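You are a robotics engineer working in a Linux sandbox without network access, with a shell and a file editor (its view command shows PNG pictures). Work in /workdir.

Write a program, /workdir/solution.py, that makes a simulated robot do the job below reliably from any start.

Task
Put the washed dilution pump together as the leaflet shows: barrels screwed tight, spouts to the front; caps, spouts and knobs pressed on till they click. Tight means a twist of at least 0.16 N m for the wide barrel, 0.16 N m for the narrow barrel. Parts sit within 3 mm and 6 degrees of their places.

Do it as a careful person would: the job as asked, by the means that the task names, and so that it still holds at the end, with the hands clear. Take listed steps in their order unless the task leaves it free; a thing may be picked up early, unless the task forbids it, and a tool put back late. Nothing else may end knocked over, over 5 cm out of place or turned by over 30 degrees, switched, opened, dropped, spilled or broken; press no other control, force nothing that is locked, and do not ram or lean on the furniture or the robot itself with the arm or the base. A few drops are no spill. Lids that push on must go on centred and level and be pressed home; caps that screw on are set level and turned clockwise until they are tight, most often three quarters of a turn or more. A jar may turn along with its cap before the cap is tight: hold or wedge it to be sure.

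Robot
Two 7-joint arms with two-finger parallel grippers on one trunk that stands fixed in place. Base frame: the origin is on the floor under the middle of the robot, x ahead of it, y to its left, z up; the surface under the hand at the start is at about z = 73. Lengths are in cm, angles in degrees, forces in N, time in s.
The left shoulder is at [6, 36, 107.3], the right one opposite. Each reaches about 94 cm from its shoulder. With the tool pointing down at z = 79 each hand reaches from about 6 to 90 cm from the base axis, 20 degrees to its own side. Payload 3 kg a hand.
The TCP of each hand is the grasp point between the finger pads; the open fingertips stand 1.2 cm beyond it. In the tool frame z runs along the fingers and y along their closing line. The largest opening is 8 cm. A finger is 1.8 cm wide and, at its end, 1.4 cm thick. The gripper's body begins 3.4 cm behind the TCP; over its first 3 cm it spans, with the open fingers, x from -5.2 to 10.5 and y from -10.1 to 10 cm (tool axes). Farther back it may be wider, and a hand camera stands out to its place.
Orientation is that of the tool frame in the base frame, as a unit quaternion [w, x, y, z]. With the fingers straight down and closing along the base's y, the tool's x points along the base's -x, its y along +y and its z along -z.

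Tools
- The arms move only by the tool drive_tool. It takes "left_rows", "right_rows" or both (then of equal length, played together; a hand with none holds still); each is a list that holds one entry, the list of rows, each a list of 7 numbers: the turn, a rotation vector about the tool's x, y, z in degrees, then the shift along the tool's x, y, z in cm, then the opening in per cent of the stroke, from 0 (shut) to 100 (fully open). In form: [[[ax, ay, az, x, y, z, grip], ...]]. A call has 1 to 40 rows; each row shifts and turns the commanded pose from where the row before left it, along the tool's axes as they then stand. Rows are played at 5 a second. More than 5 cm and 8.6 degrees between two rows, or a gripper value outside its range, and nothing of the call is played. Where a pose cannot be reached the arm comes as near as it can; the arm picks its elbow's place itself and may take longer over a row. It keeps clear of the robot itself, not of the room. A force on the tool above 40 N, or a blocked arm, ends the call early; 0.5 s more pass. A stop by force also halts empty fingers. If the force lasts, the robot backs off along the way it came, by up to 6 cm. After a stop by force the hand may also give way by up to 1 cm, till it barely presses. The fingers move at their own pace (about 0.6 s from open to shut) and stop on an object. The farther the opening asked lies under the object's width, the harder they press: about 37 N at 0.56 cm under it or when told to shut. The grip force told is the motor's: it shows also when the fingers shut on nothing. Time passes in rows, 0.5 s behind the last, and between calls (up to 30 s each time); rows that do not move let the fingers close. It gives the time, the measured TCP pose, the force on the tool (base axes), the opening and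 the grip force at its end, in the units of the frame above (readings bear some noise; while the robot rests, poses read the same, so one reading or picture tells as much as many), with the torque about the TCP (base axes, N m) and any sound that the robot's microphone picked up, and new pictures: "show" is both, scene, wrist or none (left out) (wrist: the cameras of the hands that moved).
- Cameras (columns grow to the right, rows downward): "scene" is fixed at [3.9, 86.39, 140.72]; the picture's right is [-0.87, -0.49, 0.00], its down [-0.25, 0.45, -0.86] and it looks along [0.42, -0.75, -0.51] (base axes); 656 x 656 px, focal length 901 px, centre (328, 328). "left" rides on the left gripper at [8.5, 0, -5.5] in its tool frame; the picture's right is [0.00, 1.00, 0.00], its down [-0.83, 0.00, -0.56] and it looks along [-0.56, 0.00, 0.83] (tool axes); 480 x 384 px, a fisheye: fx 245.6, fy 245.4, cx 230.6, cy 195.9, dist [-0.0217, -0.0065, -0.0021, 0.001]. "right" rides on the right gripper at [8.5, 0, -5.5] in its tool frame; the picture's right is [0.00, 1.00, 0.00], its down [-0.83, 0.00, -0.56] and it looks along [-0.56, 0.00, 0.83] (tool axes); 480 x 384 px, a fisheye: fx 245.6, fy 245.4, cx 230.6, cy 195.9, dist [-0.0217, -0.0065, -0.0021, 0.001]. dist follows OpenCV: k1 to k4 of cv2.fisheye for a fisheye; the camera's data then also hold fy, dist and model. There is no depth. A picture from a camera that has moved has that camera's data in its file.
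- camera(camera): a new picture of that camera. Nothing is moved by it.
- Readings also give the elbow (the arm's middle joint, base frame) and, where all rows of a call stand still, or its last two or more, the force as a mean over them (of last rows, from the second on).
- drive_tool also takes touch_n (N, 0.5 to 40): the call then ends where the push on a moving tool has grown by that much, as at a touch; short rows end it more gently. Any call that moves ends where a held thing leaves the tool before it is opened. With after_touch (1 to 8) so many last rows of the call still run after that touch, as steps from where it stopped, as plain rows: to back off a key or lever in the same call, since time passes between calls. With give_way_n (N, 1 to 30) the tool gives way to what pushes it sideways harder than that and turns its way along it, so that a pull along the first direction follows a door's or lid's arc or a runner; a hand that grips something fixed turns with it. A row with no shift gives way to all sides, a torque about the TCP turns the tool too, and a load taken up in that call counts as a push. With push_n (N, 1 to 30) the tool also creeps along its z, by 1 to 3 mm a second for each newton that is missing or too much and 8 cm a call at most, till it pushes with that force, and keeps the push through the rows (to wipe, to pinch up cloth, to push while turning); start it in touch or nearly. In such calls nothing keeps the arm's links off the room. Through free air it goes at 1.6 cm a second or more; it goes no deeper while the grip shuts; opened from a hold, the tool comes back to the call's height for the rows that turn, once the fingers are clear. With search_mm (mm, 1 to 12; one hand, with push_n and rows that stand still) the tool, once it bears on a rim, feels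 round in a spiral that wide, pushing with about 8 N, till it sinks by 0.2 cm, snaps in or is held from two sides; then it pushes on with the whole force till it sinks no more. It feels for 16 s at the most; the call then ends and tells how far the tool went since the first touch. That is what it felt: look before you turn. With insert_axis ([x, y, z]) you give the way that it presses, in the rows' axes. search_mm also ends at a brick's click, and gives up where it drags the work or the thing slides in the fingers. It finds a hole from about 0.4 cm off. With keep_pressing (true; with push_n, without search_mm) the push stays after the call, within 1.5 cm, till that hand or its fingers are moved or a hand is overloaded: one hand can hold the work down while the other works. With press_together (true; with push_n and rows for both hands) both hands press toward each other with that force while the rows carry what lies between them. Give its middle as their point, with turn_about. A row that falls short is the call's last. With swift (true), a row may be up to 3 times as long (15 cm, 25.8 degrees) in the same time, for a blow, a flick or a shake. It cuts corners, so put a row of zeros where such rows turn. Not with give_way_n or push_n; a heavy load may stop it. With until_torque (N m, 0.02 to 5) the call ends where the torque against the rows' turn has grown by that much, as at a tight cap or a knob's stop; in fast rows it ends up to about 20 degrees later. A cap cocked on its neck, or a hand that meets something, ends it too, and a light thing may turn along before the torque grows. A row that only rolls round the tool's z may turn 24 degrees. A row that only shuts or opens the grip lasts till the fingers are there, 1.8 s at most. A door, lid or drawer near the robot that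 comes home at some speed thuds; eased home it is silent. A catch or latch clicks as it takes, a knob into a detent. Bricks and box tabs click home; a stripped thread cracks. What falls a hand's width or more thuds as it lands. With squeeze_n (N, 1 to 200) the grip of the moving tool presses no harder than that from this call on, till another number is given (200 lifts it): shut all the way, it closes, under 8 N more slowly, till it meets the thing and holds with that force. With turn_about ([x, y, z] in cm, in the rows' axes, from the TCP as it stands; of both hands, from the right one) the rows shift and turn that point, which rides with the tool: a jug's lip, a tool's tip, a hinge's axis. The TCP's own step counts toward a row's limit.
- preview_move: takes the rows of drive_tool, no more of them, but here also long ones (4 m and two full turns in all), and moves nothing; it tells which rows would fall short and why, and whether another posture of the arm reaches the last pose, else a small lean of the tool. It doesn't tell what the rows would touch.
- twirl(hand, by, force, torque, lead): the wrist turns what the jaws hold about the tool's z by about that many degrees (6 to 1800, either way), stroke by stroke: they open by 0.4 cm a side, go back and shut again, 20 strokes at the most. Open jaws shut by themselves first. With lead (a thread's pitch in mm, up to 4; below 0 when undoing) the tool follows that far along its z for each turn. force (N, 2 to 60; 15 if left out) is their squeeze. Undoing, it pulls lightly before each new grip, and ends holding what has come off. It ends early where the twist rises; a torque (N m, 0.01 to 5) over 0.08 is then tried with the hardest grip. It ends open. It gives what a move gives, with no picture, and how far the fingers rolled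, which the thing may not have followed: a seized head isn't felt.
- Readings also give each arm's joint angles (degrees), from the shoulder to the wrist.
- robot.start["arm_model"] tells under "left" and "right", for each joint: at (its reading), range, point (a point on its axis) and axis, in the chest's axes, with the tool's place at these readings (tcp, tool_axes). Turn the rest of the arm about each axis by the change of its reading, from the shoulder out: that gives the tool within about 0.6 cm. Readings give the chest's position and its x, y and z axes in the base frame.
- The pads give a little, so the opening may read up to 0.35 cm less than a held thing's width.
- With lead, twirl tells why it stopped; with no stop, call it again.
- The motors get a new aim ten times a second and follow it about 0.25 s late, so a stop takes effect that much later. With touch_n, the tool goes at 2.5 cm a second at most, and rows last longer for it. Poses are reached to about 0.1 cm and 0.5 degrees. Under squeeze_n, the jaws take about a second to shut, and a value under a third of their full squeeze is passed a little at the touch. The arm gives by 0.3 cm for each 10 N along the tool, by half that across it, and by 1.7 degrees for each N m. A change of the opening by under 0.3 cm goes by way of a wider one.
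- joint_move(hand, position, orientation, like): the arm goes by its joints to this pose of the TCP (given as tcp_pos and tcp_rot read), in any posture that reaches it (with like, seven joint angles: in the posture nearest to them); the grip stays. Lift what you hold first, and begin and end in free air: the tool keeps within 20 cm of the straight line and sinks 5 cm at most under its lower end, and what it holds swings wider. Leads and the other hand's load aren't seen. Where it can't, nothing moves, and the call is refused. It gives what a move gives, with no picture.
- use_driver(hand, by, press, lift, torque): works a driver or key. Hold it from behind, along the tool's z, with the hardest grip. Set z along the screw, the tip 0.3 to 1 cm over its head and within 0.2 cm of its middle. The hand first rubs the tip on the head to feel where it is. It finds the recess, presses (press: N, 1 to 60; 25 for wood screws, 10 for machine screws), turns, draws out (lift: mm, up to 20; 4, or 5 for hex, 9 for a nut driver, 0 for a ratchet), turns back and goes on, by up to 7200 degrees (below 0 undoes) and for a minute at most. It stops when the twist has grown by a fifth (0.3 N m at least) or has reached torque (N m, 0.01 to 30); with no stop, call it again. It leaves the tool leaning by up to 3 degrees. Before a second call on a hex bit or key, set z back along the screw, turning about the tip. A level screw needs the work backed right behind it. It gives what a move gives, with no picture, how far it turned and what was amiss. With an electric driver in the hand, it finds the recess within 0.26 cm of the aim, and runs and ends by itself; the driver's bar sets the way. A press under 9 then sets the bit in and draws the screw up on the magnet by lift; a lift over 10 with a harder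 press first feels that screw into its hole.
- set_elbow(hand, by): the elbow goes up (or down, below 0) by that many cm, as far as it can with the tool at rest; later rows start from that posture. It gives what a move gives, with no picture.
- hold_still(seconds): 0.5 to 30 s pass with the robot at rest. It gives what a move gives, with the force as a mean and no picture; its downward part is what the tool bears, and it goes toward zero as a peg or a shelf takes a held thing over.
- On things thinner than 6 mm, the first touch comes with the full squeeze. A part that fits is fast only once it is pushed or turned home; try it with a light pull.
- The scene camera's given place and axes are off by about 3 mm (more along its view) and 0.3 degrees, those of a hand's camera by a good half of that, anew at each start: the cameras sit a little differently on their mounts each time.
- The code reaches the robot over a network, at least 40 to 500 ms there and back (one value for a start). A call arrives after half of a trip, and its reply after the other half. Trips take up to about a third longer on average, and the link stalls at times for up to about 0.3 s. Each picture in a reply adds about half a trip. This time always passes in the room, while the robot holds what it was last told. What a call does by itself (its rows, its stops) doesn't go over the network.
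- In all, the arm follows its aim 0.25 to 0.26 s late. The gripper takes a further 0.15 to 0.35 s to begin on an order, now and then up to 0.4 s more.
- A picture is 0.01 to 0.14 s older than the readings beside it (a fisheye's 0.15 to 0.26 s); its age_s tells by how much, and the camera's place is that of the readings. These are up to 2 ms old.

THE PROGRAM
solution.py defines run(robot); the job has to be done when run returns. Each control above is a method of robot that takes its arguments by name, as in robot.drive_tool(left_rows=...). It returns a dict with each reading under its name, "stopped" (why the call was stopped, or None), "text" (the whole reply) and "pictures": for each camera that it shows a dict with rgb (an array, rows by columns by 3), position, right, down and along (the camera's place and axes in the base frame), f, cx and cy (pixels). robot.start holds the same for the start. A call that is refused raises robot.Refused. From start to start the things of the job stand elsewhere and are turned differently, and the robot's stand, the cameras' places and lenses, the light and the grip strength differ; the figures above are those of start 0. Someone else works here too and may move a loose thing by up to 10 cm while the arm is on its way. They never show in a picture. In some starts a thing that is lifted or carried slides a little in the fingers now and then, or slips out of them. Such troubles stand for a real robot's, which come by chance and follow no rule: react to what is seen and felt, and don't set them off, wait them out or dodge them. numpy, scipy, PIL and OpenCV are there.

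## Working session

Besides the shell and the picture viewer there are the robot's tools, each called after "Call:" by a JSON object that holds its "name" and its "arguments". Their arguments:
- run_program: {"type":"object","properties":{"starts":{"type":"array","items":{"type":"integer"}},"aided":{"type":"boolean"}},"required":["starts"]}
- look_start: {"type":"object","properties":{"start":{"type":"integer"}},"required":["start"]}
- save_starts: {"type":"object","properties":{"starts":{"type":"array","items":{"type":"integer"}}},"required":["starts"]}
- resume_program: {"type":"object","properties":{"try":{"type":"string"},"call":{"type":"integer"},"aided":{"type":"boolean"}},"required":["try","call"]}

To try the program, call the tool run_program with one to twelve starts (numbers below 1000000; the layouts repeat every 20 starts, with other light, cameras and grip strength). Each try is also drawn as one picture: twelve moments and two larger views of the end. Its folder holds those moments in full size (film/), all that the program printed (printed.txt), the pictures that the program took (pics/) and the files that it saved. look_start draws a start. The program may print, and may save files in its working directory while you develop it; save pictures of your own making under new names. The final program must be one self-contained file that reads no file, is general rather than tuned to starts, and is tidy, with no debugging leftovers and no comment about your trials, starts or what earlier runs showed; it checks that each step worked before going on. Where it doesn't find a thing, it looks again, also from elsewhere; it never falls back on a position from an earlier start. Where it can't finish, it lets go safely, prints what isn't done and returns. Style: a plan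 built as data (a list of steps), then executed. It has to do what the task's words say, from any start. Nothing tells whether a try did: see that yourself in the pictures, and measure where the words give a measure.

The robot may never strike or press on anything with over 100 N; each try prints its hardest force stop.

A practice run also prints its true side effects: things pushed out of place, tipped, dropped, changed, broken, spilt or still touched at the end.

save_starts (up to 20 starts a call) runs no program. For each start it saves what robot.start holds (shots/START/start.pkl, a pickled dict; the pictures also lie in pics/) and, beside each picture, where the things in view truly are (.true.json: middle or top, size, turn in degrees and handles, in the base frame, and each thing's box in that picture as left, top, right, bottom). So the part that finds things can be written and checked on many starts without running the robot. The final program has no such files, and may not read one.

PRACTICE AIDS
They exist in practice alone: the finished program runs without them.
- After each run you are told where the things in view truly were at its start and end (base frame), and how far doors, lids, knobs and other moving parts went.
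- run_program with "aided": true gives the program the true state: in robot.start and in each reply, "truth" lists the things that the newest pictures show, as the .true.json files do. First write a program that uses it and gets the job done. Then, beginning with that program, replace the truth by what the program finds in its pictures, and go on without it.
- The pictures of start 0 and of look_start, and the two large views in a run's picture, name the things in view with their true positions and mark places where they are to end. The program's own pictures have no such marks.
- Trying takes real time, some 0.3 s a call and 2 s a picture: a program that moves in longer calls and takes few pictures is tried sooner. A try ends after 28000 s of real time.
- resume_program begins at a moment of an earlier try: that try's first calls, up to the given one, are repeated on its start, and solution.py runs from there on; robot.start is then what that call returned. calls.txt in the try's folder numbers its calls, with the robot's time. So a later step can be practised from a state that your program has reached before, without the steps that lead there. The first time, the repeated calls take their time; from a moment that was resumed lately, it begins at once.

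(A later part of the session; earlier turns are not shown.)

```bash
cd /workdir && cat src/d_finding.py src/e_parts.py
```

```text
# ----------------------------------------------------------------------------- finding things

class Sheet:
    """A level raster over part of the table, onto which pictures are laid as if seen from above."""

    def __init__(self, low, high, pitch=0.25):
        self.low, self.pitch = np.asarray(low, float)[:2], pitch
        self.cells = np.ceil(np.asarray(high, float)[:2] - self.low).astype(int)

    def place(self, index):
        return self.low + (np.asarray(index) + 0.5) * self.pitch

    @property
    def places(self):
        return self.place(grid(*[np.arange(round(n / self.pitch)) for n in self.cells]))

    def lay(self, view, image, z, slant=1.7):
        """The image as it falls on the level z, and how much each cell of it is worth."""
        points = grid(*[a + 0.5 + np.arange(n) for a, n in zip(self.low, self.cells)], [z])
        pixels = view.project(points)
        worth = view.sees(points, pixels) * ramp(length(points - view.eye) / (view.eye[2] - z), slant, 1.2)
        fine = [cv2.resize(a.reshape(*self.cells, -1).astype(np.float32), None, fx=1 / self.pitch, fy=1 / self.pitch)
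                for a in (pixels, worth)]
        return cv2.remap(image, fine[0], None, cv2.INTER_LINEAR, borderMode=cv2.BORDER_REPLICATE), fine[1]

    def blend(self, views, image_of, z, response=lambda laid: laid):
        total, weight = 0.0, 0.0
        for view in views:
            laid, worth = self.lay(view, image_of(view), z)
            total, weight = total + response(laid) * worth, weight + worth
        return total, weight

    def peaks(self, score, apart, count):
        size = 2 * round(apart / self.pitch) + 1
        index = np.argwhere((score == cv2.dilate(score, np.ones((size, size), np.uint8))) & (score > 0))
        index = index[np.argsort(-score[tuple(index.T)])[:count]]
        return [(float(score[tuple(i)]), self.place(i)) for i in index]

    def rectangles(self, views, paint, size, z, count):
        """The likeliest poses of a rectangle of paint that lies on the level z."""
        total, weight = self.blend(views, lambda view: view.paint(paint), z, lambda laid: np.array(gradients(blur(laid, 1.3))))
        slope = total[::-1] / (weight + 0.3)
        slope /= np.sqrt(np.sum(slope ** 2, 0) + 0.03 ** 2)
        half = np.array([*size, 0]) / 2
        sides = [(side * half * out + t * along, -side * out) for out, along in ((X, Y), (Y, X)) for side in (1, -1)
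                 for t in steps_between(-half @ along, half @ along, length(half) / 12)]
        pad = int(length(half) / self.pitch) + 2
        slope = np.pad(slope, ((0, 0), (pad, pad), (pad, pad)))
        found = []
        for angle in range(0, 180, 3):
            score = np.zeros(weight.shape, np.float32)
            for point, inward in np.array(sides) @ turn(Z, angle).T:
                i, j = pad + np.rint(point[:2] / self.pitch).astype(int)
                for part, window in zip(inward, slope[:, i:i + score.shape[0], j:j + score.shape[1]]):
                    cv2.scaleAdd(window, part, score, score)
            found += [(s / len(sides), pose_of((*at, z), turn(Z, angle))) for s, at in self.peaks(score, 5, count)]
        return distinct(found, 5)[:count]

    def blobs(self, views, paint, radius, z, count):
        """The likeliest places of a round patch of paint, or of a glint, on the level z."""
        def patch(laid):
            sigma = radius / self.pitch
            return np.tanh(2.5 * (blur(laid, 0.55 * sigma) - blur(laid, 1.4 * sigma)))

        def glint(laid):
            soft = blur(laid, 1.0)
            xx, yy, xy = (cv2.Sobel(soft, -1, *order) / 4 for order in ((2, 0), (0, 2), (1, 1)))
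            round_top = -(xx + yy) / 2 - np.hypot((xx - yy) / 2, xy)
            return cv2.dilate(np.tanh(25 * round_top.clip(0)), np.ones((3, 3), np.uint8))

        total, weight = self.blend(views, lambda view: view.paint("white" if paint == "glint" else paint), z,
                                   glint if paint == "glint" else patch)
        return self.peaks(blur(total / (weight + 0.7), 0.8), max(radius, 0.75), count)


def distinct(found, apart):
    """Scored poses, best first, without those that lie close to a better one."""
    kept = []
    for score, pose in sorted(found, key=lambda item: -item[0]):
        if all(length(pose[:3, 3] - other[:3, 3]) > apart for _, other in kept):
            kept.append((score, pose))
    return kept


def best_views(views, point, count=5):
    return sorted((view for view in views if view.sees(point)), key=lambda view: length(view.eye - point))[:count]


def scan(shape, poses, shifts, views):
    """Slides each pose over the shifts and gives its best place, with how well the edges agree there."""
    found = []
    for pose in poses:
        middle, total, count = carry(pose, shape.middle), np.zeros(len(shifts)), 0.0
        for view in views:
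            points, pixels, normals, slope, paints = view.trace(shape, pose, coarse=2.0)
            seen = view.sees(points, pixels)
            if seen.sum() > 4:
                offsets = (view.project(middle + shifts) - view.project(middle)).astype(np.float32)
                sigma = 1.0 if length(slope).mean() < 11 else 1.8
                weight = np.where(paints[seen] == "", 0.6, 1.0) / len(points)
                total += view.agreement(pixels[seen].astype(np.float32) + offsets[:, None], normals[seen], paints[seen], sigma) @ weight
                count += weight.sum()
        found.append((total.max() / max(count, 0.3), shifted(pose, shifts[total.argmax()])))
    return sorted(found, key=lambda item: -item[0])


def shine(view, shape, pose):
    """From 0 to 1: does a ball there show a glint on a plain body?"""
    middle = carry(pose, shape.middle)
    disc = grid(*[np.linspace(-0.8, 0.8, 17)] * 2, [0])
    disc = disc[length(disc) < 0.81] @ swing(Z, unit(view.eye - middle)).T * shape.height / 2
    light = sample(view.paint("white"), view.project(middle + disc))
    return ramp(light.max() - np.percentile(light, 60), 0.1, 0.4)


def hunt(kind, sheet, views, floor, lies, allowed, clues=40, keep=6):
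    """Scored poses of a kind of part that rests, in one of the given ways, on a floor within the sheet."""
    paint, radius, _ = kind.mark
    lifts = np.array([0, 0.4, 0.8, 1.3])
    across = np.linspace(-1, 1, 2 * int(4 * radius + 2) + 1) * (radius + 0.5)
    found = []
    for lie in lies:
        attitudes = kind.attitudes(lie)
        level = carry(kind.resting(attitudes[0], (floor + 0.4) * Z), kind.mark[2] * Z)[2]
        levels = (level, level + 1.4) if kind.shape is BAR else (level,)
        spots = [np.array([*place, z]) for z in levels for _, place in sheet.blobs(views, paint, radius, z, 150)]
        spots = [spot for spot in spots if allowed(spot)]
        if kind.shape is BAR:
            guesses = [[pose_of((a + b) / 2 - 1.2 * Z, turn(Z, heading(a - b)))] for a, b in itertools.combinations(spots, 2)
                       if a[2] == b[2] and abs(length(a - b) - 9) < 0.5]
        else:
            guesses = [[kind.resting(rot, spot + (floor - level) * Z) for rot in attitudes]
                       for spot in spots[:max(4, clues // len(attitudes))]]
        for poses in guesses[:4 * clues]:
            near = best_views(views, carry(poses[0], kind.shape.middle), 4)
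            found += scan(kind.shape, poses, grid(across, across, lifts), near)[:1]
    proven = []
    for _, pose in sorted(found, key=lambda item: -item[0])[:keep]:
        near = best_views(views, carry(pose, kind.shape.middle))
        if near:
            pose = fit(kind.shape, pose, near, (0.3, 0.3, 0.3, 5, 5, 10), windows=(3, 2, 1.5))
            proven.append((kind.proof(pose, near), pose))
    return sorted(proven, key=lambda item: -item[0])


def open_ground(view, mats):
    """The pixels that show plain stretches of table or mat, and those of blue cloth: nothing stands before them."""
    light = view.rgb.mean(2)
    beyond_hand = cv2.resize(view.depth, light.shape[::-1], interpolation=cv2.INTER_NEAREST) > 100
    detail = length(view.rgb - blur(view.rgb, 2.0)) / (blur(light, 3.0) + 15)
    labels, _ = ndimage.label(ndimage.binary_opening((blur(detail, 1.0) < 0.07) & beyond_hand, np.ones((3, 3))))
    size, light_of, mat_of, blue_of = (np.bincount(labels.ravel(), image.ravel()) for image in (
        np.ones_like(light), light, silhouette(view, mats), view.paint("blue")))
    dark = light_of < 2.0 * np.percentile(light[beyond_hand], 15) * size
    cloth = blue_of > np.maximum(0.8 * size, 900)
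    ground = (size > 250) & (dark | (mat_of > 0.9 * size)) & ~cloth
    return [ndimage.binary_dilation(which[labels] & (labels > 0), iterations=2) for which in (ground, cloth)]


def silhouette(view, solids):
    """The pixels that known things cover."""
    mask = np.zeros(view.pixels.shape[:2], np.uint8)
    for shape, pose in solids:
        for piece in shape.pieces:
            points = carry(pose @ piece.at, piece.skin(1.0))
            if view.sees(points).any():
                cv2.fillConvexPoly(mask, cv2.convexHull(np.rint(view.project(points)).astype(np.int32)), 1)
    return cv2.dilate(mask, np.ones((7, 7), np.uint8)).astype(np.float32)


def carve(sheet, views, solids, mats, table):
    """How high unknown things stand over each cell: up to there, the views find no open ground behind it."""
    votes = {}
    for view in views:
        known = silhouette(view, solids)
        ground, cloth = open_ground(view, mats)
        votes[view] = [np.float32((1 - known) * (1 - 4 * free) - 0.3 * known) for free in (ground, ground | cloth)]
    heights = evidence = best = np.float32(0)
    for z in np.concatenate([np.arange(0.5, 6, 0.5), np.arange(6, 30)]):
        for view in views:
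            laid, worth = sheet.lay(view, votes[view][int(z > 2)], table + z, slant=4)
            evidence = evidence + laid * worth
        evidence = evidence - 0.7
        heights, best = np.where(evidence > best, z, heights), np.maximum(evidence, best)
    return table + heights


# ----------------------------------------------------------------------------- the parts

ROUND = tuple(range(0, 360, 15))
DOWN = np.diag([-1.0, 1.0, -1.0])
FROM_ABOVE = (0, 15, -15, 30, -30, 45, -45, 60, -60)
FROM_BELOW = (75, -75, 90, -90, 105, -105, 120, -120, 135, -135, 150, -150, 165, -165, 180)


@dataclass(eq=False)
class Grip:
    """A way to hold a part: the tool's pose in the part's frame, the width there, and the line that the pads meet."""
    tool: np.ndarray
    width: float
    line: np.ndarray
    cost: float

    @property
    def opening(self):
        return min(self.width + 1.3, 7.8)


def grips(width, low, high, height, pitches=FROM_ABOVE, cost=0.0, sides=(0,), x=0.0):
    line = np.linspace((x, 0, low), (x, 0, high), 7)
    return [Grip(pose_of((x, 0, height), turn(Z, side) @ DOWN @ turn(Y, pitch)), width, line, cost + min(abs(pitch), 90) / 15)
            for side in sides for pitch in pitches]


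@dataclass(eq=False)
class Kind:
    """What is known of a kind of part. Its frame stands on its foot, with z up as it sits in the pump."""
    name: str
    shape: Shape
    mark: tuple             # paint, radius and height of the patch by which it is spotted
    grips: list
    lies: tuple = ()        # rotation vectors of the ways it can come to rest, other than upright
    spins: tuple = ROUND    # turns about its z that make no difference to it

    @property
    def is_ball(self):
        return isinstance(self.shape.pieces[0], Ball)

    def resting(self, rot, place):
        """Its pose when it rests, turned so, with its patch over a place on the floor."""
        below = (rot @ (self.mark[2] * Z)) * (1, 1, 0) + (self.shape.skin @ rot[2]).min() * Z
        return pose_of(place - below, rot)

    def attitudes(self, lie):
        rot = turn(lie)
        if self.spins == ROUND and abs(rot[2, 2]) > 0.999:
            return rot[None]
        return turn(Z, np.arange(0, 360, 30 if self.shape.reach < 3.5 else 12)) @ rot

    def squared(self, pose):
        """The same pose of a round part, spun so that its y axis is level."""
        if self.is_ball:
            return pose_of(carry(pose, self.shape.middle) - self.shape.middle)
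        if self.spins != ROUND:
            return pose
        return pose_of(pose[:3, 3], turn(Z, heading(pose[:3, 2])) @ turn(Y, tilt_of(pose)))

    def topples_to(self, tilt):
        """The tilt at which it comes to rest when it is let go at this tilt."""
        heights = -self.shape.lowest(pose_of(rot=turn(Y, np.arange(0, 181, 2))) @ pose_of(-self.shape.skin.mean(0)))
        index = round(min(tilt, 180) / 2)
        while True:
            first = max(index - 2, 0)
            lowest = first + heights[first:index + 3].argmin()
            if lowest == index:
                return 2 * index
            index = lowest

    def proof(self, pose, views):
        """How well the pictures bear out that such a part is there."""
        score = match(self.shape, pose, views)
        if self.is_ball:
            score += 0.5 * np.median([shine(view, self.shape, pose) for view in views]) - 0.35
        return score


def tipped(*degrees):
    return tuple(angle * Y for angle in degrees)


def ball_kind(name, radius):
    return Kind(name, Shape([Ball(radius)], pitch=radius / 6), ("glint", 0.3, 1.7 * radius),
                grips(2 * radius, radius, radius, radius + 0.45))


def cage_kind(paint, skirt, flange, lies):
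    return Kind(f"{paint} cage", cage_shape(skirt, flange, paint), (paint, flange, 1.5),
                grips(1.2, 1.6, 2.7, 3.05) + grips(2 * flange, 1.2, 1.5, 1.35, FROM_ABOVE + FROM_BELOW, cost=3), lies)


def barrel_kind(name, paint, collar, radius):
    return Kind(name, barrel_shape(collar, radius, paint), (paint, min(collar, 2.0), 1.3),
                grips(2 * radius, 5.5, 8.5, 7.5) + grips(2 * collar, 0, 1.7, 0.85, FROM_BELOW), tipped(18, 92, 180))


def plunger_kind(name, radius, lying):
    return Kind(name, plunger_shape(radius), ("white", radius, 1.4),
                grips(0.9, 5.5, 7.5, 7.35, FROM_ABOVE + FROM_BELOW[:4]), tipped(18, lying))


def cap_kind(paint, radius):
    return Kind(f"{paint} cap", cap_shape(radius, paint), (paint, radius, 1.0),
                grips(2 * radius, 0, 1.3, 1.3) + grips(2 * radius, 0, 1.3, 0.65, FROM_BELOW), tipped(18, 90, 180))


LARGE_BALL, SMALL_BALL = ball_kind("large ball", 0.9), ball_kind("small ball", 0.6)
BLUE_CAGE = cage_kind("blue", 0.88, 1.55, tipped(18, 58, 128, 180))
ORANGE_CAGE = cage_kind("orange", 0.58, 1.05, tipped(68, 108, 180))
WIDE_BARREL = barrel_kind("wide barrel", "blue", 2.7, 2.42)
NARROW_BARREL = barrel_kind("narrow barrel", "orange", 1.8, 1.45)
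WIDE_PLUNGER, NARROW_PLUNGER = plunger_kind("wide plunger", 2.0, 102), plunger_kind("narrow plunger", 1.15, 96)
BLUE_CAP, ORANGE_CAP = cap_kind("blue", 2.7), cap_kind("orange", 1.8)
SPOUT_KIND = Kind("spout", SPOUT, ("dark", 0.75, 2.0), grips(0.5, 4.2, 6.0, 5.9, sides=(0, 180), x=0.3),
                  (90 * X, -90 * X), spins=(0,))
BAR_KIND = Kind("handle bar", BAR, ("dark", 0.4, 0.8), grips(2.4, 0, 0.8, 1.0, FROM_ABOVE[:5]), spins=(0, 180))
KNOB_KIND = Kind("knob", KNOB, ("red", 1.0, 1.3), grips(2.1, 1.0, 1.7, 1.7, FROM_ABOVE + FROM_BELOW), tipped(83, 140, 180))


@dataclass(eq=False)
class Part:
    kind: Kind
    pose: np.ndarray = None         # None while it is held or lost
    last_seen: np.ndarray = None
    fitted: bool = False
    dropped: bool = False
    misses: list = field(default_factory=list)      # tool poses from which it was not got

    @property
    def middle(self):
        return carry(self.pose, self.kind.shape.middle)
```

```bash
cd /workdir && cat src/f_robot.py
```

```text
# ----------------------------------------------------------------------------- arms and hands

STROKE = 8.0


class Trouble(Exception):
    """A step did not go as planned."""


class Arm:
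    """The arm's own geometry, to judge which tool poses it reaches at ease."""
    EASY = np.array([0.0, 25.0, 0.0, 100.0, 0.0, 55.0, 0.0])

    def __init__(self, model, chest):
        self.at = np.array(model["at"], float)
        self.low, self.high = np.array(model["range"], float).T
        self.points, self.axes = carry(chest, model["point"]), np.array(model["axis"]) @ chest[:3, :3].T
        self.tool = chest @ pose_of(model["tcp"], np.array(model["tool_axes"], float).T)
        self.hand = np.sign(self.axes[0, 2])
        self.mid_yaw = self.yaw(self.tool, 0) + self.hand * (self.at[6] - (self.low[6] + self.high[6]) / 2)

    def yaw(self, tools, middle=None):
        """The tool's turn about its own axis, counted from the arm's direction and within the wrist's range."""
        middle = self.mid_yaw if middle is None else middle
        upright = swing(tools[..., :3, 2], -Z) @ tools[..., :3, :3]
        return middle + wrap(heading(-upright[..., 0]) - heading(tools[..., :3, 3] - self.points[0]) - middle)

    def tool_at(self, positions, pointing, yaws):
        return pose_of(positions, swing(-Z, pointing) @ turn(Z, yaws + heading(positions - self.points[0])) @ DOWN)

    def forward(self, joints):
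        moved, points, axes = np.eye(4) + np.zeros((len(joints), 4, 4)), [], []
        for point, axis, change in zip(self.points, self.axes, (joints - self.at).T):
            points.append(carry(moved, point))
            axes.append(moved[:, :3, :3] @ axis)
            rot = turn(axis, change)
            moved = moved @ pose_of(point - rot @ point, rot)
        return moved @ self.tool, np.stack(points, 1), np.stack(axes, 1)

    def spheres(self, joints):
        """Middles of spheres that hold the arm and, the last three, the hand."""
        tools, points, _ = self.forward(joints)
        hand = carry(tools, [(0, 0, -21), (0, 5, -7), (0, -5, -7), (5.5, 0, -7)])
        return np.concatenate([np.linspace(points[:, 1], points[:, 3], 3, axis=1)[:, 1:-1],
                               np.linspace(points[:, 3], points[:, 4], 7, axis=1), hand], 1)

    def posture(self, tools):
        """For each tool pose: how strained the arm is there (over 50: out of reach), and its joint angles."""
        joints = np.tile(self.EASY, (len(tools), 1))
        joints[:, 0] = self.hand * heading(tools[:, :3, 3] - self.points[0])
        joints[:, 6] = (self.low[6] + self.high[6]) / 2 - self.hand * (self.yaw(tools) - self.mid_yaw)
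        for settling in np.linspace(1, -0.5, 24).clip(0):
            reached, points, axes = self.forward(joints)
            miss = np.hstack([tools[:, :3, 3] - reached[:, :3, 3],
                              0.4 * turn_vector(tools[:, :3, :3] @ np.swapaxes(reached[:, :3, :3], 1, 2))])
            slope = np.concatenate([np.radians(np.cross(axes, reached[:, None, :3, 3] - points)), 0.4 * axes], 2)
            wish = 0.4 * (joints.clip(self.low + 20, self.high - 20) - joints)
            wish[:, 2] -= 0.15 * settling * joints[:, 2]
            left = miss - np.einsum("nj,njk->nk", settling * wish, slope)
            pull = np.linalg.solve(np.swapaxes(slope, 1, 2) @ slope + 0.002 * np.eye(6), left[..., None])
            step = settling * wish + (slope @ pull)[..., 0]
            step *= 25 / np.abs(step).max(1, keepdims=True).clip(25)
            joints = (joints + step).clip(self.low + 3, self.high - 3)
        cramped = ramp(np.minimum(joints - self.low, self.high - joints), 25, 3) ** 2
        crooked = ramp(np.abs(joints[:, 2]), 25, 90) + ramp(np.abs(joints[:, 4]), 45, 120) + ramp(joints[:, 5], 15, -10)
        stretched = ramp(joints[:, 3], 55, 30) ** 2
        return 100 * ramp(length(miss), 0.05, 0.3) + 4 * cramped.sum(1) + 2 * crooked + 5 * stretched, joints


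class Link:
    """The robot's calls, with the newest readings and the cameras."""

    def __init__(self, robot):
        self.robot, self.reading, self.cameras = robot, dict(robot.start), {}
        self.clicked = False
        chest = pose_of(self.reading["chest position"], np.array(self.reading["chest axes"], float).T)
        self.hands = [Hand(self, side, Arm(self.reading["arm_model"][side], chest)) for side in ("left", "right")]

    def call(self, control, **arguments):
        try:
            reply = getattr(self.robot, control)(**arguments)
        except self.robot.Refused as refusal:
            raise Trouble(f"{control} was refused: {refusal}") from refusal
        self.reading.update({key: value for key, value in reply.items() if value is not None})
        for sound in re.findall(r"snap|pop", "".join(re.findall(r"heard:.*", reply["text"]))):
            self.clicked = sound == "snap"
        return reply

    def views(self, reply):
        pictures = reply.get("pictures") or {}
        return [View(self.cameras.setdefault(hand.side, Camera(pictures[hand.side])), pictures[hand.side], hand.pose, hand.opening)
                for hand in self.hands if hand.side in pictures]

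    def drive(self, paths, rest=2, **options):
        """Moves hands along paths of tool poses, together, and lets them come to rest."""
        count = max(len(path) for path in paths.values()) + rest
        rows = {hand: hand.rows(path, count) for hand, path in paths.items()}
        calls = -(-count // 40)
        for call, chunk in enumerate(np.array_split(np.arange(count), calls), 1):
            given = {key: value for key, value in options.items() if key != "show" or call == calls}
            reply = self.call("drive_tool", **{f"{hand.side}_rows": [rows[hand][chunk].tolist()] for hand in rows}, **given)
            if reply.get("stopped"):
                break
        return reply


class Hand:
    def __init__(self, link, side, arm):
        self.link, self.side, self.arm = link, side, arm
        self.grip = 100.0

    def read(self, name):
        return np.array(self.link.reading[f"{self.side}_{name}"], float)

    @property
    def pose(self):
        return pose_of(self.read("tcp_pos"), Rotation.from_quat(np.roll(self.read("tcp_rot"), -1)).as_matrix())

    @property
    def opening(self):
        return float(self.read("opening"))

    @property
    def joints(self):
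        return self.read("joint angles")

    def rows(self, path, count=0):
        poses = np.concatenate([self.pose[None], path, np.repeat(path[-1:], max(0, count - len(path)), 0)])
        steps = inverse(poses[:-1]) @ poses[1:]
        return np.column_stack([turn_vector(steps[:, :3, :3]), steps[:, :3, 3], np.full(len(steps), self.grip)])

    def line(self, start, end, pitch=4.5, degrees=8.2, eased=True):
        """Tool poses from start to end, turning the way that the wrist's range allows."""
        ends = np.stack([start, end])
        yaws = self.arm.yaw(ends)
        angle = length(turn_vector(start[:3, :3].T @ end[:3, :3]))
        if angle < 15:
            yaws[1] = yaws[0] + wrap(yaws[1] - yaws[0])
        least = max(1, int(length(end[:3, 3] - start[:3, 3]) / pitch), int(angle / degrees))
        for count in itertools.count(least):
            share = np.linspace(0, 1, count + 1)
            if eased:
                share = share - 0.7 * np.sin(2 * np.pi * share) / (2 * np.pi) * min(1.0, 8 / count)
            poses = self.arm.tool_at(*[np.multiply.outer(1 - share, a) + np.multiply.outer(share, b)
                                       for a, b in (ends[:, :3, 3], ends[:, :3, 2], yaws)])
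            steps = inverse(poses[:-1]) @ poses[1:]
            if length(steps[:, :3, 3]).max() <= pitch and length(turn_vector(steps[:, :3, :3])).max() <= degrees:
                return poses[1:]

    def path(self, corners, pitch=4.5):
        """Poses along straight lines through the corners, with a short rest at each."""
        lines = [self.line(a, b, pitch, eased=pitch > 1) for a, b in zip([self.pose, *corners], corners)]
        return np.concatenate([np.concatenate([line, line[-1:]]) for line in lines])[:-1]

    def go(self, *corners, pitch=4.5, **options):
        return self.link.drive({self: self.path(corners, pitch)}, **options)

    def shift(self, by, **options):
        return self.go(shifted(self.pose, by), **options)

    def stay(self, rows=1, **options):
        return self.link.drive({self: self.pose[None]}, rest=rows - 1, **options)

    def open_to(self, width, **options):
        self.grip = float(np.clip(100 * width / STROKE, 0, 100))
        return self.stay(**options)

    def swing_to(self, target, joints):
        x, y, z, w = Rotation.from_matrix(target[:3, :3]).as_quat().tolist()
        return self.link.call("joint_move", hand=self.side, position=target[:3, 3].tolist(), orientation=[w, x, y, z],
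                              like=joints.tolist())

    def feel(self, target, pitch=0.5, touch=4.0, **options):
        """Goes slowly to the target, or till it touches something."""
        return self.go(target, pitch=pitch, touch_n=touch, **options)

    def push_down(self, force, rows=6, **options):
        return self.stay(rows, push_n=force, insert_axis=(-self.pose[2, :3]).tolist(), **options)

    def off(self, target):
        return length(target[:3, 3] - self.pose[:3, 3])

    def settle(self, target, within=0.07, tries=3):
        """Trims the tool's place, by its readings, till it is at the target."""
        for _ in range(tries):
            if self.off(target) < within or self.feel(target, 0.25).get("stopped"):
                break

    def picture(self):
        return self.link.views(self.link.call("camera", camera=self.side))[0]
```

```bash
cd /workdir && cat src/g_world.py
```

```text
# ----------------------------------------------------------------------------- what stands on the table

TABLE = 73.0
WORK_AREA = (22, -56), (100, 58)
SURE = 0.36


class World:
    """The pump's base, the mats, the parts, and the heights of everything else."""

    def __init__(self, kinds):
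        self.parts = [Part(kind) for kind in kinds]
        self.base, self.table, self.mats = None, TABLE, []
        self.clutter = np.zeros((0, 3))
        self.ground = Sheet((20, -62), (108, 62), 0.5)
        self.heights = None
        self.mirages = []

    def solids(self, without=()):
        return [(BASE, self.base)] + [(part.kind.shape, part.pose) for part in self.parts
                                      if part.pose is not None and part not in without]

    def obstacles(self, without=(), bold=False):
        """Points on everything that stands on the table. Bold leaves out low things, whose heights are rough."""
        clutter = self.clutter[self.clutter[:, 2] > self.table + 3.5] if bold else self.clutter
        points = np.concatenate([clutter - 0.4 * Z] + [carry(pose, shape.skin) for shape, pose in self.solids(without)])
        return points[points[:, 2] > self.table + 0.3]

    def floor(self, points, margin=0.0):
        level = np.full(points.shape[:-1], self.table)
        for _, pose in self.mats:
            level[(np.abs(carry(inverse(pose), points)[..., :2]) < np.array([9, 15]) + margin).all(-1)] = self.table + 0.8
        return level

    def vacant(self, points, without=(), depth=0.0):
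        """Whether these points lie outside all known things."""
        points = np.atleast_2d(points)
        return all(shape.distance(carry(inverse(pose), points)).min() > -depth for shape, pose in self.solids(without)
                   if length(points[0] - carry(pose, shape.middle)) < shape.reach + 10)

    def find_base(self, views, near=False):
        sheet, found = Sheet(*WORK_AREA), []
        for _, plate in sheet.rectangles(views, "white", (13, 21.8), TABLE + 1.4, 2):
            for side in (0, 180):
                near = best_views(views, plate[:3, 3], 6)
                pose = fit(BASE, plate @ pose_of(-1.4 * Z, turn(Z, side)), near, LEVEL)
                found.append((match(BASE, pose, near), pose))
        score, pose = max(found, key=lambda item: item[0])
        if score < 0.42:
            raise Trouble("the pump's base is not to be seen")
        self.move_base(pose)
        if near:
            return
        self.calibrate(views)
        self.mats = []
        for score, top in sheet.rectangles(views, "white", (18, 30), self.table + 0.8, 2):
            if score > 0.7:
                self.mats.append((MAT, fit(MAT, shifted(top, -0.8 * Z), views, LEVEL, windows=(4, 2, 1.5))))

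    def calibrate(self, views):
        """Finds the base's place and how the cameras sit on their mounts, together."""
        start = shifted(self.base, (TABLE - self.base[2, 3]) * Z)
        self.move_base(fit(BASE, start, views, (2, 2, 0.05, 0.01, 0.01, 10), calibrate=True))
        self.table = self.base[2, 3]

    def move_base(self, pose):
        for part in self.parts:
            if part.fitted:
                part.pose = pose @ inverse(self.base) @ part.pose
        self.base = pose

    def follow_base(self, views):
        """Checks that the base is where it was, or near; it is loose on the table."""
        pose = fit(BASE, self.base, views, (0.5, 0.5, 0.01, 0.01, 0.01, 3), windows=(7, 5, 3, 2, 1.5))
        score = match(BASE, pose, views)
        if score > 0.25 and score > match(BASE, self.base, views) + 0.08:
            self.move_base(pose)
        return score > 0.25

    def seated(self, step, view):
        return True

    def candidates(self, kind, sheet, views, lies, floor=None):
        def allowed(spot):
            return self.vacant(spot, depth=-0.25) and not any(k is kind and length(spot - at) < 2 for k, at in self.mirages)

        found = hunt(kind, sheet, views, self.table if floor is None else floor, lies, allowed)
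        return [(score, pose) for score, pose in found if self.plausible(kind, pose)]

    def plausible(self, kind, pose):
        """A loose part neither sinks into anything, nor floats, nor sits within some tall thing."""
        skin, middle = carry(pose, kind.shape.skin), carry(pose, kind.shape.middle)
        on_base = BASE.distance(carry(inverse(self.base), skin)).min() < 0.6
        buried = len(self.clutter) and np.sum((length(self.clutter[:, :2] - middle[:2]) < 0.8) & (self.clutter[:, 2] > self.table + 6)) > 1
        return (self.table - 0.7 < skin[:, 2].min() and (on_base or skin[:, 2].min() < self.table + 2.6)
                and self.vacant(skin, depth=0.4) and self.vacant(middle) and not (kind.is_ball and buried)
                and kind.shape.gaps(pose[None], np.concatenate([carry(at, shape.skin) for shape, at in self.solids()]), 0)[0] > -0.4)

    def put(self, part, pose):
        """Notes where a part is, and strikes what had been mapped there as something unknown."""
        part.pose = part.kind.squared(pose)
        part.last_seen = part.middle
        self.clutter = self.clutter[part.kind.shape.distance(carry(inverse(part.pose), self.clutter)) > 1.5]

    def recognise(self, part, views, span):
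        """Finds the part, however it lies, in close views of the place where it was last seen."""
        part.pose, centre = None, part.last_seen
        twin = next((p for p in self.parts if p is not part and p.kind.is_ball and part.kind.is_ball and not p.fitted), None)
        sheet = Sheet(centre - span, centre + span, 0.125 if span < 6 else 0.25)
        near_base = BASE.distance(carry(inverse(self.base), centre[None]))[0] < span
        found = []
        for kind in [part.kind] + ([twin.kind] if twin else []):
            for floor in (self.table, self.table + 5.0)[:1 + int(near_base and span > 6)]:
                for _, pose in self.candidates(kind, sheet, views, [0 * Z, *kind.lies], floor)[:3]:
                    pose = fit(kind.shape, pose, views, (0.5, 0.5, 0.5, 10, 10, 20))
                    found.append((kind.proof(pose, views), kind, pose))
        found = [item for item in found if item[0] > SURE and self.plausible(*item[1:])]
        if found:
            _, kind, pose = max(found, key=lambda item: item[0] - 0.004 * length(item[2][:2, 3] - centre[:2]))
            if kind is not part.kind:
                part.last_seen = centre if twin.pose is None else twin.last_seen
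            self.put(part if kind is part.kind else twin, pose)
        return part.pose is not None

    def assign(self, kinds, sheet, views, lies_of, least):
        """Gives the lost parts of these kinds the best places that the pictures show, surest first."""
        lost = [part for part in self.parts if part.pose is None and part.kind in kinds]
        found = [(score, kind, pose) for kind in dict.fromkeys(part.kind for part in lost)
                 for score, pose in self.candidates(kind, sheet, views, lies_of(kind))]
        for score, kind, pose in sorted(found, key=lambda item: -item[0]):
            part = next((part for part in lost if part.kind is kind and part.pose is None), None)
            if part and score > least and self.plausible(kind, pose):
                self.put(part, pose)

    def find_parts(self, views):
        sheet = Sheet(*WORK_AREA)
        kinds = [part.kind for part in self.parts if not part.kind.is_ball]
        self.assign(kinds, sheet, views, lambda kind: [0 * Z], 0.43)
        self.assign(kinds, sheet, views, lambda kind: [0 * Z, *kind.lies], 0.3)
        if self.heights is None:
            self.map_clutter(views)
        self.assign([LARGE_BALL, SMALL_BALL], sheet, views, lambda kind: [0 * Z], 0.2)

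    def map_clutter(self, views):
        heights = carve(self.ground, views, self.solids(), self.mats, self.table)
        places = np.column_stack([self.ground.places, heights.ravel()])
        self.lean_leaflet(places, heights > self.table + 8, views)
        places[places[:, 2] < self.floor(places, 1.5) + 0.8, 2] = self.table
        self.heights = heights = ndimage.grey_opening(places[:, 2].reshape(heights.shape), 2)
        tops = cv2.dilate(heights, np.ones((2, 2), np.uint8), anchor=(0, 0))[::2, ::2]
        feet = cv2.erode(tops, np.ones((3, 3), np.uint8))
        cells = np.argwhere(tops > self.table + 0.5)
        self.clutter = np.array([(*self.ground.place(2 * cell + 0.5), z) for cell in cells
                                 for z in np.arange(tops[tuple(cell)], feet[tuple(cell)] - 0.1, -1.5)]).reshape(-1, 3)

    def lean_leaflet(self, places, tall, views):
        """Views from above can't see that the leaflet leans back; its outline shows it."""
        labels, count = ndimage.label(tall)
        for label in range(1, count + 1):
            cells = places[labels.ravel() == label]
            if len(cells) < 1200:
                continue
            middle, size, angle = cv2.minAreaRect(cells[:, :2].astype(np.float32))
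            back = bearing(angle + (90 if size[0] > size[1] else 0))
            back *= np.sign(back[:2] @ (middle - self.base[:2, 3]))
            guess = pose_of(np.array([*middle, self.table]) - back * min(size) / 2, turn(Z, heading(back)))
            pose = fit(LEAFLET, guess, views, LEVEL, windows=(14, 10, 7, 5, 3, 2))
            if match(LEAFLET, pose, views) > 0.5:
                x, y, _ = carry(inverse(pose), places).T
                near = (np.abs(y) < 24) & (x > -2) & (x < 16)
                places[near, 2] = self.table + (np.abs(y[near]) < 21.5) * ((x[near] + 0.5) * 1.73).clip(0, 26.6)

    def free_spots(self, without=()):
        """Places on the bare table, with the free room round each."""
        places = np.column_stack([self.ground.places, self.heights.ravel()])
        taken = ((places[:, 2] > self.table) | (self.floor(places) > self.table)).reshape(self.heights.shape)
        for shape, pose in self.solids(without):
            cells = ((carry(pose, shape.skin)[:, :2] - self.ground.low) / self.ground.pitch).astype(int)
            taken[tuple(cells.clip(0, np.array(taken.shape) - 1).T)] = True
        taken[:16] = True
        room = ndimage.distance_transform_edt(~taken) * self.ground.pitch
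        return places.reshape(*room.shape, 3)[::4, ::4].reshape(-1, 3), room[::4, ::4].ravel()
```

```bash
cd /workdir && cat src/h_planning.py
```

```text
# ----------------------------------------------------------------------------- choosing grips, views and ways

LENS, GAZE = np.array([8.5, 0, -5.5]), unit([-0.56, 0, 0.83])
LINK_RADIUS = 6.5
SIDE_LIMIT = 56.0           # arms and hands stay this near to the robot's middle line
TRAVEL_ROOM = 2.5


@dataclass(eq=False)
class Hold:
    """A hand's hold on a part: the tool's pose for taking it, and the part's pose in the tool frame."""
    hand: Hand
    part: Part
    grip: Grip
    tool: np.ndarray
    inside: np.ndarray
    cost: float


class Planner:
    def __init__(self, world, hands):
        self.world, self.hands = world, hands
        self.parks = {hand: pose_of((42, 38 * np.sign(hand.arm.points[0, 1]), 112), DOWN) for hand in hands}
        self.parked = {hand: hand.arm.posture(self.parks[hand][None])[1] for hand in hands}

    def other(self, hand):
        return self.hands[1 - self.hands.index(hand)]

    def hand_room(self, tools, opening, points):
        """Free room round the fingers and round the rest of the hand."""
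        over_floor = HAND.lowest(tools) - self.world.floor(tools[:, :3, 3], 10)
        return (fingers_shape(round(opening, 1)).gaps(tools, points, TRAVEL_ROOM + 0.1),
                np.minimum(HAND.gaps(tools, points, TRAVEL_ROOM + 0.1), over_floor))

    def arm_room(self, hand, joints, points):
        """Free room between the arm and the things, the table, the sides and the other arm at rest."""
        mine, other = hand.arm.spheres(joints), self.other(hand)
        beside = cKDTree(other.arm.spheres(self.parked[other])[0]).query(mine)[0] - LINK_RADIUS
        within = np.minimum(SIDE_LIMIT - np.abs(mine[..., 1]), beside).min(1)
        things = cKDTree(points).query(mine[:, :-3], distance_upper_bound=15)[0]
        return np.minimum(within, np.minimum(things, mine[:, :-3, 2] - self.world.table).min(1)) - LINK_RADIUS

    def rate(self, hands, tools, opening, points):
        """For each hand, the cost of each tool pose: infinite if it is out of reach or too near to something."""
        costs = {hand: np.full(len(tools), np.inf) for hand in hands}
        if not len(tools):
            return costs
        fingers, body = self.hand_room(tools, opening, points)
        slack = np.minimum(fingers / 0.8, body / 2.5)
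        free = np.flatnonzero(slack > 0.15)
        for hand in hands if len(free) else ():
            strain, joints = hand.arm.posture(tools[free])
            least = np.minimum(slack[free], self.arm_room(hand, joints, points) / 5).clip(None, 1)
            costs[hand][free] = np.where((least > 0.15) & (strain < 50), strain + 10 * (1 - least) ** 2, np.inf)
        return costs

    def cheapest(self, costs, tools, opening, points):
        """The index of the cheapest tool pose that the hand can come down on from above."""
        for index in np.argsort(costs)[:40]:
            if np.isfinite(costs[index]):
                above = shifted(tools[index], np.outer((0.7, 1.5, 2.5, 4, 6, 8, 11), Z))
                fingers, body = self.hand_room(above, opening, points)
                if fingers.min() > 0.1 and body.min() > 0.3:
                    return index
        return None

    def holds(self, part):
        """The best way for each hand to take the part with each of its grips."""
        kind, points = part.kind, self.world.obstacles([part], bold=len(part.misses) > 2)
        own = carry(part.pose, kind.shape.skin)
        floor = max(self.world.floor(part.middle[None], 2.5)[0], own[:, 2].min() - 0.1)
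        spun = part.pose @ pose_of(rot=turn(Z, kind.spins))
        found = []
        for grip in kind.grips:
            tools = spun @ grip.tool
            tips = fingers_shape(round(grip.opening, 1)).lowest(tools)
            tools = shifted(tools, np.outer((floor + 0.15 - tips).clip(0), Z))
            inside = inverse(tools) @ spun
            x, y, z = np.moveaxis(carry(inside, grip.line), -1, 0)
            bite = np.minimum(0.9 - np.abs(x), 0.95 - np.abs(z - 0.2)).max(1)
            fit = ((tilt_of(tools) > 128) & (np.abs(tools[:, 2, 1]) < 0.43) & (bite > 0.2) & (np.abs(y).max(1) < 0.25)
                   & (fingers_shape(round(grip.width, 1)).gaps(tools, own, 1) > -0.15) & (HAND.gaps(tools, own, 1) > 0.25))
            for miss in part.misses:
                fit &= (length(tools[:, :3, 3] - miss[:3, 3]) > 1.5) | (length(turn_vector(tools[:, :3, :3] @ miss[:3, :3].T)) > 25)
            tools, inside = tools[fit], inside[fit]
            extra = grip.cost + 8 * (0.6 - bite[fit]).clip(0) + 8 * np.abs(tools[:, 2, 1]) + (180 - tilt_of(tools)) / 30
            for hand, costs in self.rate(self.hands, tools, grip.opening, points).items():
                best = self.cheapest(costs + extra, tools, grip.opening, np.concatenate([points, own]))
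                if best is not None:
                    found.append(Hold(hand, part, grip, tools[best], inside[best], costs[best] + extra[best]))
        return sorted(found, key=lambda hold: hold.cost)

    def placing(self, hold, goals, extra):
        """The cost and the part's pose of the best goal at which the hand can let go of it."""
        points, opening = self.world.obstacles([hold.part]), hold.grip.opening
        tools = goals @ inverse(hold.inside)
        fit = (tilt_of(tools) > 70) & (fingers_shape(round(opening, 1)).lowest(tools) > self.world.floor(tools[:, :3, 3], 2.5) + 0.1)
        costs = self.rate([hold.hand], tools[fit], opening, points)[hold.hand] + extra[fit]
        best = self.cheapest(costs, tools[fit], opening, points)
        return (np.inf, None) if best is None else (costs[best], goals[fit][best])

    def seats(self, step):
        """The part's poses at the end of its way in, with what each costs."""
        lifts = np.arange(0, step.play + 0.01, 0.3)
        spun = self.world.base @ step.entered @ pose_of(rot=turn(Z, step.kind.spins))
        return np.concatenate([shifted(spun, lift * Z) for lift in lifts]), np.repeat(3 * lifts, len(spun))

    def stands(self, part, tilt):
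        """Poses on the bare table from which the part comes to rest upright, or more so than with this tilt."""
        kind, (places, room) = part.kind, self.world.free_spots([part])
        awkward = 1.5 * (14 - room).clip(0) + 0.15 * length(places - part.last_seen) + 0.15 * length(places - (50, 8, TABLE))
        awkward += 0.6 * np.maximum(40 - places[:, 0], places[:, 0] - 70).clip(0) + 0.5 * (np.abs(places[:, 1]) - 28).clip(0)
        spots = distinct([(-awkward[k], pose_of(places[k])) for k in np.argsort(awkward)[:150] if room[k] > kind.shape.reach + 2], 8)[:3]
        leans = {0: 0.0}
        for lean in range(8, 150, 8) if kind.spins == ROUND and tilt > 30 else ():
            rest = kind.topples_to(lean + 8)
            if rest < tilt - 20:
                leans[lean] = leans[-lean] = rest / 6 + abs(lean - rest) / 6
        goals = [(kind.resting(turn(Z, yaw) @ turn(Y, lean), spot[:3, 3] + lift * Z), cost + 5 * lift - 0.3 * worth)
                 for worth, spot in spots for lean, cost in leans.items() for yaw in range(0, 360, 30) for lift in (0, 0.5)]
        return np.array([goal for goal, _ in goals]).reshape(-1, 4, 4), np.array([cost for _, cost in goals])

    def pairing(self, holds, goals, extra, enough=np.inf):
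        """The hold that is best for both taking the part and letting it go at one of the goals."""
        best = enough, None
        for hold in holds:
            if hold.cost < best[0]:
                best = min(best, (hold.cost + self.placing(hold, goals, extra)[0], hold), key=lambda item: item[0])
        return best

    def viewpoint(self, hands, target, distance, earlier=(), without=(), steep=False):
        """A hand and a tool pose from which its camera has the target in clear view, unlike the earlier views."""
        yaw, pitch, away = grid(np.arange(0, 360, 30), (-15, 0, 17, 34), distance * np.array([1, 1.25, 1.6, 2])).T
        rots = turn(Z, yaw) @ DOWN @ turn(Y, pitch)
        tools = pose_of(target - (rots @ (LENS + np.outer(away, GAZE))[..., None])[..., 0], rots)
        eyes, everything = carry(tools, LENS), self.world.obstacles()
        sight = target + np.linspace(0.12, 0.8, 16)[:, None, None] * (eyes - target)
        hidden = cKDTree(self.world.obstacles(without)).query(sight, distance_upper_bound=2)[0].min(0)
        extra = 8 * (away / distance - 1) + 8 * ramp(hidden, 1.6, 0.6) + (np.abs(pitch - 34) if steep else np.abs(pitch - 5) / 8)
        for view in earlier:
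            extra += 12 * ramp(angle_between(eyes - target, view.eye - target), 45, 10)
        extra[np.minimum(*self.hand_room(tools, STROKE, everything)) < TRAVEL_ROOM] = np.inf
        found = []
        for hand in hands:
            strain, joints = hand.arm.posture(tools)
            costs = extra + strain + np.abs(joints - hand.joints).max(1) / 60 + 100 * (self.arm_room(hand, joints, everything) < 2)
            found.append((costs.min(), hand, tools[costs.argmin()]))
        cost, hand, tool = min(found, key=lambda item: item[0])
        if cost > 60:
            raise Trouble("there is no place to look from")
        return hand, tool

    def travel_room(self, tools, opening, points, hold):
        room = np.minimum(*self.hand_room(tools, opening, points))
        if hold:
            shape, poses = hold.part.kind.shape, tools @ hold.inside
            over_floor = shape.lowest(poses) - self.world.floor(tools[:, :3, 3], 5)
            room = np.minimum(room, np.minimum(shape.gaps(poses, points, TRAVEL_ROOM + 0.1), over_floor))
        return room

    def crossing(self, hand, target, hold):
        """The lowest poses over the hand and over the target between which the arm swings clear, and its joints at the end."""
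        points, opening = self.world.obstacles(), max(hand.opening, hand.grip * STROKE / 100)
        rises = np.array([0, 1.5, 3, 4.5, 6, 8, 10, 13, 16, 20, 25, 30])
        ends = [shifted(pose, np.outer(rises, Z)) for pose in (hand.pose, target)]
        (_, starts), (strain, goals) = (hand.arm.posture(poses) for poses in ends)
        starts = starts - starts[0] + hand.joints
        open_ends = [np.flatnonzero(self.travel_room(poses, opening, points, hold) > TRAVEL_ROOM) for poses in ends]
        best = -np.inf, None
        for a, b in sorted(itertools.product(*open_ends), key=lambda pair: rises[pair[0]] + rises[pair[1]]):
            if strain[b] < 50:
                count = 3 + int(length(ends[0][a, :3, 3] - ends[1][b, :3, 3]) / 2.5 + np.abs(goals[b] - starts[a]).max() / 12)
                joints = np.linspace(starts[a], goals[b], count)
                room = min(self.travel_room(hand.arm.forward(joints)[0], opening, points, hold).min(),
                           self.arm_room(hand, joints[1:], points).min() + 1.5)
                best = max(best, (room, (ends[0][a], ends[1][b], goals[b], ends[1][open_ends[1][0]])), key=lambda item: item[0])
                if room > TRAVEL_ROOM - 0.3:
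                    break
        if best[0] < 1:
            raise Trouble("there is no clear way there")
        return best[1]
```

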